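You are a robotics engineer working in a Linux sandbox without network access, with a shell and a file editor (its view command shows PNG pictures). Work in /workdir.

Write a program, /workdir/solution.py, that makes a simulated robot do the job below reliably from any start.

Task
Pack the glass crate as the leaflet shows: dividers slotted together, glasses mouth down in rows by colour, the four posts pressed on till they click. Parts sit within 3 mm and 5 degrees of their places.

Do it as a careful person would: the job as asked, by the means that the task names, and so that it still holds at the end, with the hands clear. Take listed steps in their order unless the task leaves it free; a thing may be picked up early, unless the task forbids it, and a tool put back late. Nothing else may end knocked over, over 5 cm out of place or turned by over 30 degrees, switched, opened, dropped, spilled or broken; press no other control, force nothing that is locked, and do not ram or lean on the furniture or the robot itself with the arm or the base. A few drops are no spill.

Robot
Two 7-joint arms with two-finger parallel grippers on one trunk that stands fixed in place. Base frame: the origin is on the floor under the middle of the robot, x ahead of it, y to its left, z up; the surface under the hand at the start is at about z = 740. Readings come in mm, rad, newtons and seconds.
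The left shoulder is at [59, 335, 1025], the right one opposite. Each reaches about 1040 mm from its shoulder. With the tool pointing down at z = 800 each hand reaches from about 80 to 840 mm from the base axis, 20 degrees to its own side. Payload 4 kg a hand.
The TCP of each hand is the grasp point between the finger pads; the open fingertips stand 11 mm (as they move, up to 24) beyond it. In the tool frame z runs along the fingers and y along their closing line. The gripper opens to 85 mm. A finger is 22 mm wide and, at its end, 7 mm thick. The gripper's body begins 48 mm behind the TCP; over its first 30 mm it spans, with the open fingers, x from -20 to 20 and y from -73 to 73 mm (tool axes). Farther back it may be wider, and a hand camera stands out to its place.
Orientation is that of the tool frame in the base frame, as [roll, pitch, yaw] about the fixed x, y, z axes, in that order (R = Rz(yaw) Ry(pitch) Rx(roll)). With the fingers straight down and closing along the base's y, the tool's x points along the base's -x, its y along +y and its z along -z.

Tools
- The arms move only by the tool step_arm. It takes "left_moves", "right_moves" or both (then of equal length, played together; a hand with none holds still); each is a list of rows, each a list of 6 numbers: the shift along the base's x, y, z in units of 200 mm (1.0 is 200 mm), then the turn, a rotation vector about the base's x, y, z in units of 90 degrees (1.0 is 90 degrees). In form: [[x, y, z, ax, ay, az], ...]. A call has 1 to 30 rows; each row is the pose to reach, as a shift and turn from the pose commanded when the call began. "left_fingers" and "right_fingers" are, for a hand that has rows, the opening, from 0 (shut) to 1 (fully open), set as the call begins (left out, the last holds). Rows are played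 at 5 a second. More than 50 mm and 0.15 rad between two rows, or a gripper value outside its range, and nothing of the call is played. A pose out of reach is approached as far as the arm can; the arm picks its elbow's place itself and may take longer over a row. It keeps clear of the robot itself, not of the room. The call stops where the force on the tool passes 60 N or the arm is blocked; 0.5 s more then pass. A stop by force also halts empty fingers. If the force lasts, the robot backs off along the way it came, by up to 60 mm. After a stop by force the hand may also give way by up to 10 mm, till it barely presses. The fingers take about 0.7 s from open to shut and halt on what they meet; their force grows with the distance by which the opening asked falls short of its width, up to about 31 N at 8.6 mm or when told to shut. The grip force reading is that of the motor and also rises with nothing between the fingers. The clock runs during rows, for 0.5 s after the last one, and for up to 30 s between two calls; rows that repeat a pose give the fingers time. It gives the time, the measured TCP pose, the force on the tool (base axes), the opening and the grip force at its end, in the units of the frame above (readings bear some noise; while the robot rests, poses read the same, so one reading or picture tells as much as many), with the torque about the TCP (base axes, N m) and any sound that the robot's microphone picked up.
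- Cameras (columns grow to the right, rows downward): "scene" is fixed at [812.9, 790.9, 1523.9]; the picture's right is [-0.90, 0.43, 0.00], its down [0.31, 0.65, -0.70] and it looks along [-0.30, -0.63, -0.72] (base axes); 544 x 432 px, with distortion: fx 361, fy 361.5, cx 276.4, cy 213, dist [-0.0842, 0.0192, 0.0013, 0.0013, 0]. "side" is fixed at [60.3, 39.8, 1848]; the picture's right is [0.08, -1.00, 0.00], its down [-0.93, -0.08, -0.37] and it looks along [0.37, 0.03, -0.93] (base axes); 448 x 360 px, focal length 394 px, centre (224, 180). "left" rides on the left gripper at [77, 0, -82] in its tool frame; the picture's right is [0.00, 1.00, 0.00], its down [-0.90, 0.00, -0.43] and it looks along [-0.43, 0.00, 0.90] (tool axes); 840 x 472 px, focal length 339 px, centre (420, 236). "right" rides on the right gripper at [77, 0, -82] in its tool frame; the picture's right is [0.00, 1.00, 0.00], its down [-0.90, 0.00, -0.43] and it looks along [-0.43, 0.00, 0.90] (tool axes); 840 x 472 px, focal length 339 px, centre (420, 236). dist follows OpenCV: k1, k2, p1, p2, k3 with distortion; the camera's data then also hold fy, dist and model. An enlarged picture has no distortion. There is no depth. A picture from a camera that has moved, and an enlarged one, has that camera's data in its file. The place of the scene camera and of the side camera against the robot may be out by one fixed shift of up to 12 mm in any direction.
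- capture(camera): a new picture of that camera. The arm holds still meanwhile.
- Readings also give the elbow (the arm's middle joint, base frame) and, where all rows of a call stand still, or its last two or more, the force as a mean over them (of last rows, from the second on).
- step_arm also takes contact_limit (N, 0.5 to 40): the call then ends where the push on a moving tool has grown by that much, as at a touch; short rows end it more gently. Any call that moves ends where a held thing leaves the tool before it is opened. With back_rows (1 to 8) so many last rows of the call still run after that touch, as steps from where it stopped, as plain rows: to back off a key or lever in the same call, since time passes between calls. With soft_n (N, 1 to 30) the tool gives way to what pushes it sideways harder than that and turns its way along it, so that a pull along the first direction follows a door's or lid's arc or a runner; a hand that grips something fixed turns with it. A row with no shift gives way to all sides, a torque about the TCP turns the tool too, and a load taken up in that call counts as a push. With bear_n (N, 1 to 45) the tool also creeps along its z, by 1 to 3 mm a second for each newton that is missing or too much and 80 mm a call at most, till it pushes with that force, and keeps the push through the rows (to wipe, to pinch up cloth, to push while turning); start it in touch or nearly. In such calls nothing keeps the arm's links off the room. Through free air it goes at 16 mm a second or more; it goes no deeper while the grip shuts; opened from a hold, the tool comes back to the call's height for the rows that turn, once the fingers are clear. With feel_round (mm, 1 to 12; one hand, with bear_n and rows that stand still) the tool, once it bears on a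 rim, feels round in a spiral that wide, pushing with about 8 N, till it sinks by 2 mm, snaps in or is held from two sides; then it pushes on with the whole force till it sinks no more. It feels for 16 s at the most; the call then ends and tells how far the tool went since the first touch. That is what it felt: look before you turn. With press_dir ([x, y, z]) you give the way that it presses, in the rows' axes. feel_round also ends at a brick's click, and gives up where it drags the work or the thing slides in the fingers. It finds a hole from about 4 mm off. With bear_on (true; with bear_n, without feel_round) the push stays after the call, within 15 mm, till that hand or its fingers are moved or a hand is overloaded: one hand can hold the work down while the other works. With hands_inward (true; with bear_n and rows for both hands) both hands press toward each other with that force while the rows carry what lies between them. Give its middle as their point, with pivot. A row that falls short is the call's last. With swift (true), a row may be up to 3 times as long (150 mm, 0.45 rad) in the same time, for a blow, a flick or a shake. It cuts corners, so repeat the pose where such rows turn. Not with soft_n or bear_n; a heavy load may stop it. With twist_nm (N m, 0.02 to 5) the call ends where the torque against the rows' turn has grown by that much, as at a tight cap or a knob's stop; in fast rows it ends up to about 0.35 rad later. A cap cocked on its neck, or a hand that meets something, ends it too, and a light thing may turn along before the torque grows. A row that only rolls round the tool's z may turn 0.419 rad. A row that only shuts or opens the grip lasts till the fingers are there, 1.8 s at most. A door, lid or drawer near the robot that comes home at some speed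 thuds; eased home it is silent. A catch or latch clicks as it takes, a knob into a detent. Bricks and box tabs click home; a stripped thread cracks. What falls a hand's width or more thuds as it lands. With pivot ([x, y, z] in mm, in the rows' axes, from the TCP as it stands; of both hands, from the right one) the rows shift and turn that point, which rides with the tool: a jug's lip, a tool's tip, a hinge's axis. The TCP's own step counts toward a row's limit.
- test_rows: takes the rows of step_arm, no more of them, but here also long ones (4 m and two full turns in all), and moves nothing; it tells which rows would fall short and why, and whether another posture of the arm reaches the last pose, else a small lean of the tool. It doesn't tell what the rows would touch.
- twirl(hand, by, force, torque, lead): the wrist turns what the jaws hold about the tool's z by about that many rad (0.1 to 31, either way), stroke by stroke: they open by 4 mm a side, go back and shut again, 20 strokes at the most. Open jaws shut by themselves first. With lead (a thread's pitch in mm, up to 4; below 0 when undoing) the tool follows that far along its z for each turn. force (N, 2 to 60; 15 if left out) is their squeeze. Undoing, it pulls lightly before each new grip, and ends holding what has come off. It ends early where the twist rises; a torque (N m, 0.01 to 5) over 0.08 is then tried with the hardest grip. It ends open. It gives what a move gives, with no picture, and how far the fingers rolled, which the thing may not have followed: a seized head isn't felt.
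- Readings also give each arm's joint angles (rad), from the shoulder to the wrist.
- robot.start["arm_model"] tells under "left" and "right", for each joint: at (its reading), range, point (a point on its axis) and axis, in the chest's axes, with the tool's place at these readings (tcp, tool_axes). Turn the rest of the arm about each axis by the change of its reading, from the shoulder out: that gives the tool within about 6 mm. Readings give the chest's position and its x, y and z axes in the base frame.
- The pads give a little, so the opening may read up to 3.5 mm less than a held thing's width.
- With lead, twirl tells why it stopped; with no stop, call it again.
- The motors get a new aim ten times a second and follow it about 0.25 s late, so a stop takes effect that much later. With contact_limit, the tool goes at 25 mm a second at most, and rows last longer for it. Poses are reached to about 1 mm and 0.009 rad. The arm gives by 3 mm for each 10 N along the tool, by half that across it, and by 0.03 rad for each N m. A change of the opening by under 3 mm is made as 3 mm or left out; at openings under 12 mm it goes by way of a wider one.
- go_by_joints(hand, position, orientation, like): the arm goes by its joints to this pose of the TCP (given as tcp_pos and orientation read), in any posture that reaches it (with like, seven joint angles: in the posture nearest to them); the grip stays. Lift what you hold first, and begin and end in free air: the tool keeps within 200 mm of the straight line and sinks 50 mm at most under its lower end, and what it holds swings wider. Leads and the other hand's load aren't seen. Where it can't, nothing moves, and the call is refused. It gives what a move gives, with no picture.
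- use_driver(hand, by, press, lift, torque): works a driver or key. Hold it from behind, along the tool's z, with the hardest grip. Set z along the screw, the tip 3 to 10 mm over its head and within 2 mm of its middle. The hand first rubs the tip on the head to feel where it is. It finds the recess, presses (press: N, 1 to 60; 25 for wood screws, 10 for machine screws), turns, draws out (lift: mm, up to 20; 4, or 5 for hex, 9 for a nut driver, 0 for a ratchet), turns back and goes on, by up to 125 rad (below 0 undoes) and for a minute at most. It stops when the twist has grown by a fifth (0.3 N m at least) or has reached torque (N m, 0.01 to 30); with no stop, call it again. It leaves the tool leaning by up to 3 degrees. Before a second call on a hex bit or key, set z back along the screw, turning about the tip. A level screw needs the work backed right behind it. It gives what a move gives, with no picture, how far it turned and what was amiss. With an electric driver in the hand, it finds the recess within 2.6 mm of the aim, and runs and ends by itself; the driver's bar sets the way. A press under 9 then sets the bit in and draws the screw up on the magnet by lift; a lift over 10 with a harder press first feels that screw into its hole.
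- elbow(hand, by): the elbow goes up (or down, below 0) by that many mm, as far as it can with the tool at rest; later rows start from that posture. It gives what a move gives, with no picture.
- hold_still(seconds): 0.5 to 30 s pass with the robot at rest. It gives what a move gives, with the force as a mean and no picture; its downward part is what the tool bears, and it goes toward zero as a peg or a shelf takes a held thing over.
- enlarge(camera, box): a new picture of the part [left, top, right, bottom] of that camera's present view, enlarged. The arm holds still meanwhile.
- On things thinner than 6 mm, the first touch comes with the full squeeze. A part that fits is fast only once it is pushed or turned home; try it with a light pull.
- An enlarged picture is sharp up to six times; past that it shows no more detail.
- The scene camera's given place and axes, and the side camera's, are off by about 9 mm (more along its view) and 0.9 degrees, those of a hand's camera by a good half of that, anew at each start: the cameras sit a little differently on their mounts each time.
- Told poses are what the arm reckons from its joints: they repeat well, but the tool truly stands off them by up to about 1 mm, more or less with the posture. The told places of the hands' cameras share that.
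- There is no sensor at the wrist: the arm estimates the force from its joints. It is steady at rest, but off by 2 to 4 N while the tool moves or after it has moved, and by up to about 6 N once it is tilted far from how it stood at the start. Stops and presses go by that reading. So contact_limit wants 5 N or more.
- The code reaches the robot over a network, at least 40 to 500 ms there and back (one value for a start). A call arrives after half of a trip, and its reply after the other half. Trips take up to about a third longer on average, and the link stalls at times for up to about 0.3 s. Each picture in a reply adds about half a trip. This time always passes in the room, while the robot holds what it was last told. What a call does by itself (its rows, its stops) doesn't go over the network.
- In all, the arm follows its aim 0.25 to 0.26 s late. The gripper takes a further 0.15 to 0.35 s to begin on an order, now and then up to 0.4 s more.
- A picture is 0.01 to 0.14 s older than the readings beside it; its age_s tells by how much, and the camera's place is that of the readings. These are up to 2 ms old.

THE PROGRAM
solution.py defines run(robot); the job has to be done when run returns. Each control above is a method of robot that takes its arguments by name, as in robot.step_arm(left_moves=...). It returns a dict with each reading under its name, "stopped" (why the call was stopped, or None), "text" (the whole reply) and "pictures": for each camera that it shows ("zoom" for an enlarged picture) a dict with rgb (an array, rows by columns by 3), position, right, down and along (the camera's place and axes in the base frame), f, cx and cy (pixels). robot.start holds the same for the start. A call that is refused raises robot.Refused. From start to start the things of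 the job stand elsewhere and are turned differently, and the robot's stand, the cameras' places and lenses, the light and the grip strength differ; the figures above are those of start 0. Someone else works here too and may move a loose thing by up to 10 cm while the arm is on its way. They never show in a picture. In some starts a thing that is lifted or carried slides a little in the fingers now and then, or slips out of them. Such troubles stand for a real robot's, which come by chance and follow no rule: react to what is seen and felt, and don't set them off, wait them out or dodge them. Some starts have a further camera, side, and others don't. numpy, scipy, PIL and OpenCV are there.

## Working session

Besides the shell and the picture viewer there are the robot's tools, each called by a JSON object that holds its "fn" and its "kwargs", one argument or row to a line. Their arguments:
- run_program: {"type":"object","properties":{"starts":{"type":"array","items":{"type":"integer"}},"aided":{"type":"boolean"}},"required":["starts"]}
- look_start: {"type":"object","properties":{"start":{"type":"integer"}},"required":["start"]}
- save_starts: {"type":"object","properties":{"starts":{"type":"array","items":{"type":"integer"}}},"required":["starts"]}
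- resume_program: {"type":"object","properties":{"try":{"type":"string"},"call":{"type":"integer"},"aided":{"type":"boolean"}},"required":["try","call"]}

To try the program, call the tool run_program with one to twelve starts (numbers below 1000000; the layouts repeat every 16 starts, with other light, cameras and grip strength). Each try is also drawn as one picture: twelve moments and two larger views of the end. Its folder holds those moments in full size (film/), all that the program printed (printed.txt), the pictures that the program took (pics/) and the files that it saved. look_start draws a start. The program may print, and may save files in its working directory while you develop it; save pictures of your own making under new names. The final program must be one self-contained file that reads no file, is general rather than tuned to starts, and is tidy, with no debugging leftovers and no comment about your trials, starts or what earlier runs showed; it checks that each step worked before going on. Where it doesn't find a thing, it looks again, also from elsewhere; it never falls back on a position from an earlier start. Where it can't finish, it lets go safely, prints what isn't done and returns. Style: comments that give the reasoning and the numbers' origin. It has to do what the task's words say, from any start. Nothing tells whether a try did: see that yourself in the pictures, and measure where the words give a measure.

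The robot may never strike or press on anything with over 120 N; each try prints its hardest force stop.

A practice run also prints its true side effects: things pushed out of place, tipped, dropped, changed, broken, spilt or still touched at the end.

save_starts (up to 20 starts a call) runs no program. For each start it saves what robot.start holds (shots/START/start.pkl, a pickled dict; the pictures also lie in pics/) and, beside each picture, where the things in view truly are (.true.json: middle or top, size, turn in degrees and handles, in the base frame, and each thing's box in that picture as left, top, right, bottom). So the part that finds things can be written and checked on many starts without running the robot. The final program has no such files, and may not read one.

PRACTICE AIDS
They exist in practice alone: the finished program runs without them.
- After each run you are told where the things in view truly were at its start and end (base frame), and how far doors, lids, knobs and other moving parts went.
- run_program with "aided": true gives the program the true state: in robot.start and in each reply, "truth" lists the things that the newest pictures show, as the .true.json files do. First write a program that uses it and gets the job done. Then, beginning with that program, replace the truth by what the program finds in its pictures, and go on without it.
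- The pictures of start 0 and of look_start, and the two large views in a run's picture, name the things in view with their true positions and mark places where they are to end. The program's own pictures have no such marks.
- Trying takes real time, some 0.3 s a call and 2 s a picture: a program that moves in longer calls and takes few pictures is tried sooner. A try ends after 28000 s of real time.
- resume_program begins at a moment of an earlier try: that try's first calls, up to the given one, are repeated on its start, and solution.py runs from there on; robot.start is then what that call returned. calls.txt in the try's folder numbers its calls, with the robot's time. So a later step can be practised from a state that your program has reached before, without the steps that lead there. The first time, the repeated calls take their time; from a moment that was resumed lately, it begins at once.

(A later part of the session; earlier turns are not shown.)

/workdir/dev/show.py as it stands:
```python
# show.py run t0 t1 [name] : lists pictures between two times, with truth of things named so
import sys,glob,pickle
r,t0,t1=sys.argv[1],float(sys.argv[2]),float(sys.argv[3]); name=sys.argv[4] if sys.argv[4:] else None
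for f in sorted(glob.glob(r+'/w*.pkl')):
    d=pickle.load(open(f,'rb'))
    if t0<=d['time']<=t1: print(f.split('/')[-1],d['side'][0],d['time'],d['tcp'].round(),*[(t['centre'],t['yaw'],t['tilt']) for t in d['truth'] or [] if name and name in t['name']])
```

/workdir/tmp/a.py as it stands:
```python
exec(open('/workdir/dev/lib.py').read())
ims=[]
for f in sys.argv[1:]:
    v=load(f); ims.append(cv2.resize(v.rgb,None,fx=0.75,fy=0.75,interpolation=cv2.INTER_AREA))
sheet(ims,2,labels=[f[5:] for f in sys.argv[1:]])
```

```bash
cd /workdir && sed -n 40,125p runs/015_start7/log.txt | cut -c1-170; python3 dev/show.py runs/015_start7 215 440 "divider" | grep -v survey | cut -c1-220
```

```text
   gripped 5.3 [0.39 0.59 0.14] [-0.5  0.5 -0.5]
   place yaw 85 cost 1.39
   held [ 1.53  0.02 -0.62] tilt 0.6 1.0 w 4.0
   crate [-0.66 -0.59 -0.37 -0.35] 0.92
   aimed [ 0.09  0.53 43.97]
   lowered [ 0.59 -0.47 34.77] [ 0.4 -0.1 -0.4]
The white divider didn't go in.
   place yaw 85 cost 1.17
   held [-0.24 -0.01 -0.46] tilt 0.3 1.0 w 4.0
   crate [ 0.12  0.02 -0.05 -0.28] 0.93
   aimed [ 0.11 -0.14 45.4 ]
   lowered [ 0.21 -0.24  0.5 ] [ 0.8 -0.3 -0.6]
      [right 282] right hand out of reach, approached as far as the arm can: row 3 (row 3: joint 4 at its end (1 is at the shoulder); short by 13.0 mm and 0.0 rad)
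Setback: the right arm didn't get there (out of reach).
   found black divider [661. 341. 766.] lean 0 x [0. 1. 0.] 0.63
lines 384
   found white divider [577.  84. 756.] lean 1 x [ 0.08  1.   -0.01] 0.81
   found black divider [715. 376. 766.] lean 0 x [-0.  1. -0.] 0.94
outlook divider [450. 350.] 2 missing []
chose white divider [577.  84. 756.] left pack it yaw 85 lean 1 w 4+20 cost -7.43 [-14.   0.  21.] t 317.4
   refind [4.26 4.04 1.5 ] 0.83
   gripped 4.0 [0.16 0.4  0.32] [ 0.6 -1.1  0.9]
   place yaw 85 cost 0.23
   held [ 0.86 -0.04 -0.88] tilt 1.0 0.62 w 4.0
   crate [ 0.6   0.38  0.35 -0.27] 0.78
   aimed [-0.22  0.52 44.43]
   lowered [ 0.28  0.82 -5.77] [ 0.6 -0.6  1.4]
   crate [-0.    0.5   0.    0.35] 0.92
   check [ 1.2  -0.06 -0.93] 0.3 deg 0.9
chose black divider [661. 341. 766.] left pack it yaw -90 lean 0 w 4+20 cost 0.81 [14.  0. 21.] t 361.8
   refind [-1.74 23.28 -8.77] 0.75
   gripped 4.0 [-0.15  0.15  0.25] [-0.7  0.5  1.5]
   place yaw 175 cost 0.46
   held [ 1.71 -0.42 -1.05] tilt 1.1 0.84 w 4.0
   crate [-0.03 -0.08 -0.07 -0.04] 0.85
   aimed [ 0.29 -0.22 44.71]
   lowered [-0.01  0.18 18.01] [0.8 0.3 1.1]
The black divider didn't go in.
   place yaw 175 cost 0.19
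   held [ 8.94 -0.11  1.6 ] tilt 0.6 0.67 w 4.0
   crate [ 0.15  0.19 -0.03 -0.06] 0.82
   aimed [-0.61 -0.13 43.61]
   lowered [-1.01 -0.03 11.21] [-0.3 -0.2  0.7]
   crate [-0.09 -0.36  0.06 -0.14] 0.92
   check [-1.14  0.01  4.35] 0.2 deg 0.38
Setback: the black divider isn't seen in its place.
   found black divider [715. 349. 766.] lean 0 x [0. 1. 0.] 0.79
lines 401
   found black divider [615. 117. 786.] lean 8 x [-0.99  0.09 -0.14] 0.9
outlook divider [450. 350.] 1 missing []
chose black divider [615. 117. 786.] left pack it yaw 175 lean 8 w 4+20 cost -7.30 [-14.   0.  21.] t 453.1
   refind [ 0.78 -0.26  0.33] 0.88
   gripped 4.0 [ 0.41  0.26 -0.49] [ 0.5 -0.7 -0.8]
DROP black divider [616.3 142.3 865.8]
Setback: the black divider slipped out of the fingers.
   found black divider [714. 353. 766.] lean 0 x [-0.  1.  0.] 0.84
lines 370
   found black divider [617. 125. 788.] lean 9 x [-0.95  0.29  0.15] 0.95
outlook divider [450. 350.] 1 missing []
chose black divider [617. 125. 788.] left pass it to the other hand yaw 163 lean 9 w 4+20 cost -4.74 [44.  0. 21.] t 505.5
   refind [-0.01  0.13 -0.09] 0.95
   gripped 4.0 [-0.46  0.2  -0.07] [ 0.5 -1.2 -0.1]
   held [ 1.75 -0.27 -0.05] tilt -0.7 0.97 w 4.0
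Setback: the hands can't pass the black divider as it is held.
   laid [549.72 375.07 765.95] [ 0.57  0.03 -0.05] [-1.7  0.1  3.4]
   found black divider [550. 376. 766.] lean 0 x [-0.  1. -0.] 0.99
   found black divider [714. 376. 766.] lean 0 x [ 0.  1. -0.] 0.94
outlook divider [450. 350.] 2 missing []
chose black divider [550. 376. 766.] left pack it yaw -90 lean 0 w 4+20 cost 0.79 [14.  0. 21.] t 557.2
   refind [ 0.04 -0.42 -1.27] 0.98
   gripped 4.0 [0.01 0.28 1.01] [ 0.6  0.4 -1.1]
      [left 574] stopped in row 5 (left hand): the held thing left the tool; the commanded pose is now the measured one
Setback: the black divider slipped out of the fingers.
   found black divider [715. 375. 765.] lean 0 x [-0.  1. -0.] 0.95
   found black divider [549. 376. 766.] lean 0 x [ 0.  1. -0.] 0.94
lines 88
outlook divider [450. 350.] 2 missing []
chose black divider [549. 376. 766.] left pack it yaw -90 lean 0 w 4+20 cost 0.79 [14.  0. 21.] t 609.5
   refind [ 0.02 -0.76 -0.97] 1.0
   gripped 4.0 [ 0.11  0.09 -0.18] [ 1.4 -0.5  0.2]
   place yaw 175 cost 0.42
   held [ 0.17 -0.02 -0.13] tilt 0.1 1.0 w 4.0
   crate [0.05 0.32 0.06 0.11] 0.82
   aimed [-0.01 -0.1  44.79]
   lowered [ 0.49 -0.4  -0.71] [1.2 0.5 0.2]
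   crate [-0.35 -0.07 -0.01  0.1 ] 0.94
w025_look_in_hand.pkl l 216.9 [488. 318. 974.] ([645.0, 81.0, 765.0], 85.0, 0) ([715.0, 375.0, 766.0], -90.0, 0) ([430.0, 304.0, 960.0], 179.0, 45) ([660.0, 375.0, 766.0], -90.0, 0)
w026_hand_over.pkl r 219.3 [ 417.  258. 1022.] ([645.0, 81.0, 765.0], 85.0, 0) ([715.0, 375.0, 766.0], -90.0, 0) ([430.0, 304.0, 960.0], 179.0, 45) ([660.0, 375.0, 766.0], -90.0, 0)
w027_look_in_hand.pkl r 248.6 [577.  39. 866.] ([645.0, 81.0, 765.0], 85.0, 0) ([715.0, 375.0, 766.0], -90.0, 0) ([578.0, 53.0, 840.0], -95.0, 0) ([660.0, 375.0, 766.0], -90.0, 0)
w028_look_in_hand.pkl r 264.3 [575.  40. 864.] ([645.0, 81.0, 765.0], 85.0, 0) ([715.0, 375.0, 766.0], -90.0, 0) ([577.0, 54.0, 838.0], -95.0, 3) ([660.0, 375.0, 766.0], -90.0, 0)
w029_views_round.pkl r 287.4 [630. 115. 908.] ([645.0, 82.0, 765.0], 85.0, 0) ([715.0, 375.0, 766.0], -90.0, 0) ([580.0, 88.0, 765.0], -95.0, 0) ([660.0, 375.0, 766.0], -90.0, 0)
w030_views_round.pkl r 291.0 [615.  40. 916.] ([645.0, 82.0, 765.0], 85.0, 0) ([715.0, 375.0, 766.0], -90.0, 0) ([580.0, 88.0, 765.0], -95.0, 0) ([660.0, 375.0, 766.0], -90.0, 0)
w031_views_round.pkl r 296.2 [554. 118. 917.] ([645.0, 82.0, 765.0], 85.0, 0) ([715.0, 375.0, 766.0], -90.0, 0) ([580.0, 88.0, 765.0], -95.0, 0) ([660.0, 375.0, 766.0], -90.0, 0)
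w035_take.pkl l 328.9 [575.  71. 834.] ([645.0, 82.0, 765.0], 85.0, 0) ([715.0, 375.0, 766.0], -90.0, 0) ([580.0, 88.0, 765.0], -95.0, 0) ([660.0, 375.0, 766.0], -90.0, 0)
w036_look_in_hand.pkl l 342.5 [576.  39. 866.] ([645.0, 82.0, 765.0], 85.0, 0) ([715.0, 375.0, 766.0], -90.0, 0) ([577.0, 52.0, 846.0], -95.0, 1) ([660.0, 375.0, 766.0], -90.0, 0)
w037_check.pkl l 361.8 [692.  78. 920.] ([645.0, 82.0, 765.0], 85.0, 0) ([715.0, 375.0, 766.0], -90.0, 0) ([581.0, 88.0, 765.0], -95.0, 0) ([660.0, 375.0, 766.0], -90.0, 0)
w038_take.pkl l 371.1 [662. 355. 843.] ([645.0, 82.0, 765.0], 85.0, 0) ([715.0, 375.0, 766.0], -90.0, 0) ([581.0, 88.0, 765.0], -95.0, 0) ([660.0, 375.0, 766.0], -90.0, 0)
w039_look_in_hand.pkl l 387.0 [664. 113. 866.] ([645.0, 82.0, 765.0], 85.0, 0) ([715.0, 375.0, 766.0], -90.0, 0) ([581.0, 88.0, 765.0], -95.0, 0) ([662.0, 113.0, 848.0], 175.0, 0)
w040_look_in_hand.pkl l 402.7 [664. 112. 866.] ([645.0, 81.0, 765.0], 85.0, 0) ([715.0, 375.0, 766.0], -90.0, 0) ([581.0, 87.0, 765.0], -95.0, 0) ([661.0, 112.0, 848.0], 175.0, 9)
w041_check.pkl l 421.9 [606.   6. 919.] ([645.0, 81.0, 765.0], 85.0, 0) ([715.0, 375.0, 766.0], -90.0, 0) ([581.0, 87.0, 765.0], -95.0, 0) ([615.0, 116.0, 786.0], 175.0, 8)
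w042_views_round.pkl l 424.4 [649. 104. 930.] ([645.0, 81.0, 765.0], 85.0, 0) ([715.0, 375.0, 766.0], -90.0, 0) ([581.0, 87.0, 765.0], -95.0, 0) ([615.0, 116.0, 786.0], 175.0, 8)
w043_views_round.pkl l 428.2 [618.  83. 929.] ([645.0, 81.0, 765.0], 85.0, 0) ([715.0, 375.0, 766.0], -90.0, 0) ([581.0, 87.0, 765.0], -95.0, 0) ([615.0, 116.0, 786.0], 175.0, 8)
w044_views_round.pkl l 434.5 [641. 142. 928.] ([645.0, 81.0, 765.0], 85.0, 0) ([715.0, 375.0, 766.0], -90.0, 0) ([581.0, 87.0, 765.0], -95.0, 0) ([615.0, 116.0, 786.0], 175.0, 8)
```

```bash
cd /workdir && python3 tmp/a.py runs/015_start7/w038* runs/015_start7/w039* ; python3 dev/t_ends.py runs/015_* | cut -c1-190 | head -50
```

```text
inhand False 200 mean [ 0.19 -0.04 -0.5   0.93] sd [2.02 0.44 2.93 0.12] min share 0.41304347826086957
   015_start10/w023_take.pkl 5 x [-1. -1. -1. -1. -1.] y [-0. -0. -0. -0. -0.] z [7. 7. 7. 7. 7.] [1. 1. 1. 1. 1.]
   015_start10/w039_take.pkl 0 x [5. 3. 2. 4. 1.] y [1. 1. 1. 1. 1.] z [-6. -4. -2. -5. -2.] [1. 1. 1. 1. 1.]
   015_start6/w020_take.pkl 6 x [2. 2. 2. 2. 2.] y [-1. -1. -1. -1. -1.] z [ 9. 10. 10. 10. -1.] [0.9 0.9 0.9 0.9 0.6]
   015_start7/w035_take.pkl 0 x [-1. -1. -1. -1. -1.] y [1. 1. 1. 1. 1.] z [-8. -7. -3. -8. -8.] [0.8 0.8 0.9 0.8 0.8]
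   015_start7/w038_take.pkl 0 x [ 6.  5.  9. 10. 14.] y [-0. -0. -1. -1. -1.] z [ -7.  -7. -11. -11. -15.] [0.7 0.7 0.8 0.9 1. ]
   015_start7/w048_take.pkl 8 x [ -3.  -8.  -4. -11.  -8.] y [-1. -1. -1. -1. -1.] z [-9. -4. -8. -0. -4.] [0.9 0.9 0.9 0.8 0.9]
inhand True 170 mean [-0.08 -0.09 -1.26  0.93] sd [6.14 0.49 4.   0.11] min share 0.5806451612903226
   015_start4/w048_look_in_hand.pkl 0 x [-15. -22.  10. -15. -22.] y [ 0. -0.  0.  0. -0.] z [ 1. -4.  1.  1. -4.] [0.7 0.6 0.6 0.7 0.6]
   015_start4/w053_look_in_hand.pkl 11 x [-24. -24. -24. -24. -24.] y [-0. -0. -0. -0. -0.] z [-13. -14. -13. -13. -14.] [0.6 0.6 0.6 0.6 0.6]
   015_start6/w041_look_in_hand.pkl 0 x [17. 17. 16. 21. 16.] y [-0. -0. -0. -0. -0.] z [4. 4. 4. 4. 4.] [0.8 0.8 0.9 0.8 0.9]
   015_start7/w036_look_in_hand.pkl 1 x [1. 1. 1. 1. 1.] y [-0. -0.  1.  1.  1.] z [ -6.  -6. -17. -17. -17.] [0.6 0.6 0.7 0.7 0.7]
   015_start7/w039_look_in_hand.pkl 0 x [10. 10. 10.  1. 10.] y [-0. -0. -0. -0. -0.] z [-8. -8. -8. -8. -8.] [0.8 0.9 0.9 0.8 0.9]
   015_start7/w040_look_in_hand.pkl 9 x [1. 1. 2. 2. 2.] y [-1. -1. -1. -1. -1.] z [-10. -11.  -8.  -8.  -7.] [0.7 0.7 0.6 0.6 0.6]
   015_start9/w027_look_in_hand.pkl 0 x [-1. -1. -1. -1. -1.] y [1. 1. 1. 1. 1.] z [4. 4. 4. 4. 4.] [0.9 0.9 0.9 0.9 0.9]
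```

View /workdir/tmp/o.png

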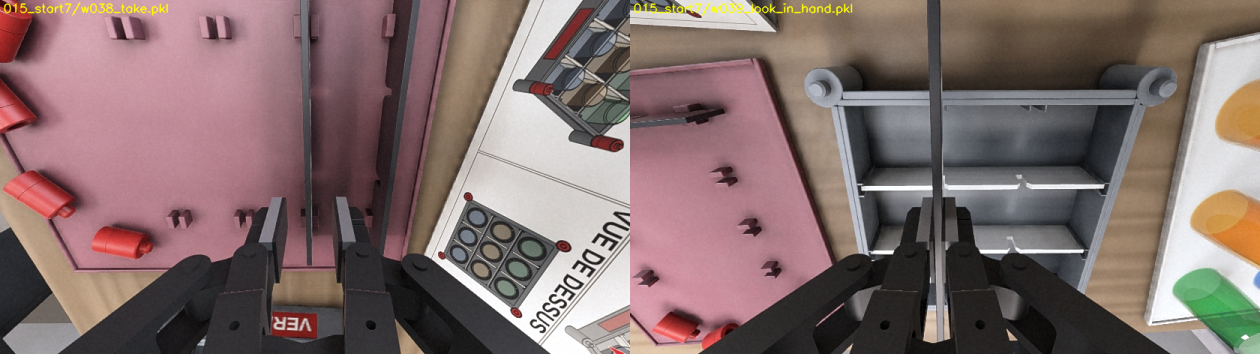

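```bash
cd /workdir && wc -l dev/p*.py && cat dev/p1_base.py dev/p2_edges.py
```

```text
    85 dev/p1_base.py
   196 dev/p2_edges.py
   168 dev/p3_crate.py
   376 dev/p4_parts.py
   160 dev/p5_strays.py
   282 dev/p6_hand.py
   184 dev/p7_grasps.py
   247 dev/p8_scene.py
   456 dev/p9_job.py
  2154 total
"""Packs the glass crate: dividers, glasses by colour, stacking posts.

Lengths are in mm, angles in degrees, forces in N, and places in the base frame
unless a comment says otherwise.
"""
import contextlib
import itertools

import cv2
import numpy as np
from scipy.ndimage import uniform_filter
from scipy.spatial.transform import Rotation

# ---------------------------------------------------------------------------
# The robot (from its data sheet, and from pictures of one hand by the other)
# ---------------------------------------------------------------------------
TABLE = 740.0
FULLY_OPEN = 85.0
SHOULDER = {"left": np.array([59.0, 335.0, 1025.0]), "right": np.array([59.0, -335.0, 1025.0])}
WRIST_BACK = 310.0          # wrist joint to TCP, by the arm's model
CAMERA_PLACE = np.array([77.0, 0.0, -81.0])                       # tool frame
CAMERA_AXES = np.array([[0.0, 1.0, 0.0], [-0.9024, 0.0, -0.431], [-0.431, 0.0, 0.9024]])
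UP = np.array([0.0, 0.0, 1.0])


class Setback(Exception):
    """A step didn't work; it may be tried again."""


def turn_z(angle):
    c, s = np.cos(np.radians(angle)), np.sin(np.radians(angle))
    return np.array([[c, -s, 0.0], [s, c, 0.0], [0.0, 0.0, 1.0]])


def turn_y(angle):
    c, s = np.cos(np.radians(angle)), np.sin(np.radians(angle))
    return np.array([[c, 0.0, s], [0.0, 1.0, 0.0], [-s, 0.0, c]])


def turned_by(vector):
    return Rotation.from_rotvec(vector, degrees=True).as_matrix()


def heading(angle):
    """The level unit vector at this angle from the base's x."""
    return turn_z(angle)[:, 0]


def bearing(vector):
    return np.degrees(np.arctan2(vector[1], vector[0]))


def wrapped(angle, period=360.0):
    return (angle + period / 2) % period - period / 2


def unit(vectors):
    return vectors / np.maximum(np.linalg.norm(vectors, axis=-1, keepdims=True), 1e-9)


def angle_between(a, b):
    return float(np.degrees(np.arccos(np.clip(unit(a) @ unit(b), -1, 1))))


def cheapest(options):
    """The choice with the lowest cost, of pairs (cost, choice)."""
    return min(options, key=lambda option: option[0])[1]


def apart(a, b):
    """The level distance between two places."""
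    return float(np.hypot(a[0] - b[0], a[1] - b[1]))


def tool_axes(yaw, tilt=0.0):
    """The tool pointing down, its camera looking toward `yaw`. A tilt above 0 swings the
    fingers toward that side about their closing line, which puts the camera low."""
    return turn_z(yaw) @ turn_y(-tilt) @ np.diag([-1.0, 1.0, -1.0])


def fingertip(opening):
    """How far the tips stand beyond the TCP: 11 mm open and 24 mm shut, on a 57 mm link."""
    return 24.2 - 57.0 + np.sqrt(57.0 ** 2 - (opening / 2 - 5.5) ** 2)


# ---------------------------------------------------------------------------
# Pictures, and fitting the edges of a known shape to them
#
# A shape's edges are an array of N x 3 x 3: for each sample its place, its
# direction (zero if it is hidden), and the way to its brighter side (zero if
# either may be brighter).
# ---------------------------------------------------------------------------
def line(start, end, count, brighter=(0.0, 0.0, 0.0)):
    start, end = np.array(start, float), np.array(end, float)
    edges = np.empty((count, 3, 3))
    edges[:, 0] = np.linspace(start, end, count)
    edges[:, 1] = unit(end - start)
    edges[:, 2] = brighter
    return edges


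def arc(centre, radius, angles, inside=0.0):
    """Samples of a level circle; `inside` is 1 where the inside is the brighter side."""
    a = np.radians(angles)
    out = np.stack([np.cos(a), np.sin(a), 0 * a], axis=1)
    along = np.stack([-np.sin(a), np.cos(a), 0 * a], axis=1)
    return np.stack([np.asarray(centre, float) + radius * out, along, -inside * out], axis=1)


def placed(edges, axes, origin):
    edges = edges @ axes.T
    edges[:, 0] += origin
    return edges


def box_corners(xs, ys, zs):
    return np.array(list(itertools.product(xs, ys, zs)), float)


def pick(image, uv):
    """Values at picture places; a pixel's middle lies at its index plus a half."""
    uv = np.asarray(uv, np.float32).reshape(uv.shape[0], -1, 2) - np.float32(0.5)
    return cv2.remap(image, uv, None, cv2.INTER_LINEAR, borderMode=cv2.BORDER_REPLICATE)


def edge_strength(step, signed):
    """The rise of the first channel where the brighter side is known, else any change."""
    return np.where(signed, np.maximum(step[..., 0], 0.0), np.linalg.norm(step, axis=-1))


class View:
    """A picture of a hand's camera, tied to the pose that the tool had."""

    def __init__(self, picture, tcp, axes, opening, mount):
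        self.rgb = np.ascontiguousarray(picture["rgb"])
        self.focus = picture["f"]
        self.middle = np.array([picture["cx"], picture["cy"]], float)
        self.tcp, self.axes, self.opening = tcp, axes, opening
        self.channels = {}
        self.remount(mount)
        self.unveil()

    def remount(self, mount):
        """`mount` is the camera's shift (tool axes) and turn (its own axes) from nominal."""
        self.eye = self.tcp + self.axes @ (CAMERA_PLACE + mount[:3])
        self.to_camera = turned_by(mount[3:6]) @ CAMERA_AXES @ self.axes.T

    def project(self, points):
        q = (points - self.eye) @ self.to_camera.T
        return self.middle + self.focus * q[..., :2] / np.maximum(q[..., 2:], 1.0)

    def from_tool(self, points):
        return points @ self.axes.T + self.tcp

    def unveil(self):
        """Counts the whole picture as seen, but for its border."""
        self.clear = np.zeros(self.rgb.shape[:2], np.uint8)
        self.clear[4:-4, 4:-4] = 1

    def veil(self, points, margin=3):
        """Counts what lies behind the hull of these points as unseen."""
        hull = cv2.convexHull(np.clip(self.project(points), -3000, 3000).astype(np.int32))
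        cv2.fillConvexPoly(self.clear, hull, 0)
        cv2.polylines(self.clear, [hull], True, 0, 2 * margin)

    def veil_fingers(self):
        """Each finger as four boxes: pad, its back, the knuckle and the links to the palm."""
        self.unveil()
        half, tip = self.opening / 2, fingertip(self.opening)
        for side in (-1, 1):
            for x, y, z in (((-11, 11), (0, 8), (-38, 0)), ((-9, 9), (7, 14), (-45, -4)),
                            ((-16, 16), (0, 22), (-60, -34)), ((-20, 20), (12, 48), (-75, -42))):
                corners = box_corners(x, side * (half + np.array(y)), tip + np.array(z))
                self.veil(self.from_tool(corners))
        self.veil(self.from_tool(box_corners((-20, 20), (-60, 60), (-62, -48))))
        return self

    def sees(self, uv):
        rows, columns = self.clear.shape
        u = np.clip(uv[..., 0], 0, columns - 1).astype(int)
        v = np.clip(uv[..., 1], 0, rows - 1).astype(int)
        return self.clear[v, u] > 0

    def channel(self, name):
        """The picture as CIE Lab ("lab"), or as the logarithms of red over green and of green
        over blue ("hue"), which shade doesn't change; 50 of those make a factor of e."""
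        if name not in self.channels:
            rgb = cv2.GaussianBlur(self.rgb.astype(np.float32), (0, 0), 0.7)
            if name == "lab":
                image = cv2.cvtColor(rgb / 255, cv2.COLOR_RGB2Lab) * np.float32([1, 1.5, 1.5])
            else:
                image = np.ascontiguousarray(-50 * np.diff(np.log(rgb + 8), axis=-1))
            self.channels[name] = image
        return self.channels[name]

    def normals(self, edges):
        """The samples' picture places, their normals toward the brighter side, and whether
        that side is known."""
        uv = self.project(edges[:, 0])
        along = unit(self.project(edges[:, 0] + 0.2 * edges[:, 1]) - uv)
        normal = along[:, ::-1] * [1.0, -1.0]
        toward = self.project(edges[:, 0] + 0.2 * edges[:, 2]) - uv
        normal[(normal * toward).sum(axis=1) < 0] *= -1
        return uv, normal, edges[:, 2].any(axis=1)

    def find_edges(self, edges, channel, reach):
        """For each sample the best edge within `reach` px across it, nearer ones preferred."""
        uv, normal, signed = self.normals(edges)
        offsets = np.arange(-reach - 1, reach + 1.01, 0.5)
        across = uv[:, None] + normal[:, None] * offsets[:, None]
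        along = normal[:, None, ::-1] * [1.0, -1.0]
        profile = sum(pick(self.channel(channel), across + k * along) for k in (-1.5, 0, 1.5)) / 3
        strength = edge_strength(profile[:, 2:] - profile[:, :-2], signed[:, None])
        before, here, after = strength[:, :-2], strength[:, 1:-1], strength[:, 2:]
        offsets = offsets[2:-2]
        merit = here * (here > before) * (here >= after) * np.exp(-(offsets / reach) ** 2)
        n, best = np.arange(len(uv)), merit.argmax(axis=1)
        a, b, c = before[n, best], here[n, best], after[n, best]
        offset = offsets[best] + 0.5 * np.clip(0.5 * (a - c) / np.minimum(a - 2 * b + c, -1e-6), -1, 1)
        seen = self.sees(uv) & edges[:, 1].any(axis=1)
        return uv + normal * offset[:, None], normal, seen & (merit[n, best] > 0.9), seen

    def score_shifts(self, edges, channel, shifts, blur=1.0):
        """How well the picture bears out these edges (0 to 1) when moved by each shift."""
        key = (channel, blur)
        if key not in self.channels:
            image = cv2.GaussianBlur(self.channel(channel), (0, 0), blur)
            self.channels[key] = [cv2.Sobel(image, -1, *d, scale=blur / 8) for d in ((1, 0), (0, 1))]
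        dx, dy = self.channels[key]
        edges = edges[edges[:, 1].any(axis=1)]
        _, normal, signed = self.normals(edges)
        normal = normal.astype(np.float32)
        scores = []
        for part in np.array_split(shifts, len(shifts) // 4000 + 1):
            uv = self.project(edges[None, :, 0] + part[:, None])
            rise = edge_strength(pick(dx, uv) * normal[:, :1] + pick(dy, uv) * normal[:, 1:], signed)
            # Strong edges saturate, so that many weak ones beat a few strong; what is
            # out of sight counts like a faint edge.
            scores.append(np.where(self.sees(uv), rise / (rise + 1.5), 0.2).mean(axis=1))
        return np.concatenate(scores)


def grid(*spans):
    """All combinations of (half range, step) for each axis."""
    steps = [np.arange(-(half // step), half // step + 1) * step for half, step in spans]
    return np.stack(np.meshgrid(*steps, indexing="ij"), axis=-1).reshape(-1, len(spans)).astype(float)


def fit_edges(views, model, guess, spread, channel="lab", reaches=(4, 3, 2, 2)):
    """Adjusts the numbers of model(numbers, view) until its edges lie on the pictures' edges.

    `spread` is how far each number may be off the guess. Returns the numbers and the
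    share of the visible samples that lie within a pixel of an edge."""
    x, guess = np.array(guess, float), np.array(guess, float)
    prior = 1.0 / np.square(spread)
    share = 0.0
    for reach in reaches:
        misses, slopes, visible = [], [], 0
        for view in views:
            found, normal, good, seen = view.find_edges(model(x, view), channel, reach)

            def miss(numbers):
                points = model(numbers, view)[:, 0]
                return ((view.project(points) - found) * normal).sum(axis=1)[good]

            nudged = np.array([miss(x + 0.01 * e) for e in np.eye(len(x))]).T
            misses.append(miss(x))
            slopes.append((nudged - misses[-1][:, None]) / 0.01)
            visible += seen.sum()
        misses, slopes = np.concatenate(misses), np.concatenate(slopes)
        step = np.zeros(len(x))
        for scale in np.geomspace(reach, reach / 4, 6):       # Cauchy weights, drawn ever tighter
            weight = 1.0 / (1.0 + ((misses + slopes @ step) / scale) ** 2)
            weighted = slopes.T * weight
            step = np.linalg.solve(weighted @ slopes + np.diag(prior),
                                   prior * (guess - x) - weighted @ misses)
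        x += step
        share = (np.abs(misses + slopes @ step) < 1.0).sum() / max(visible, 0.25 * len(found))
    return x, share
```

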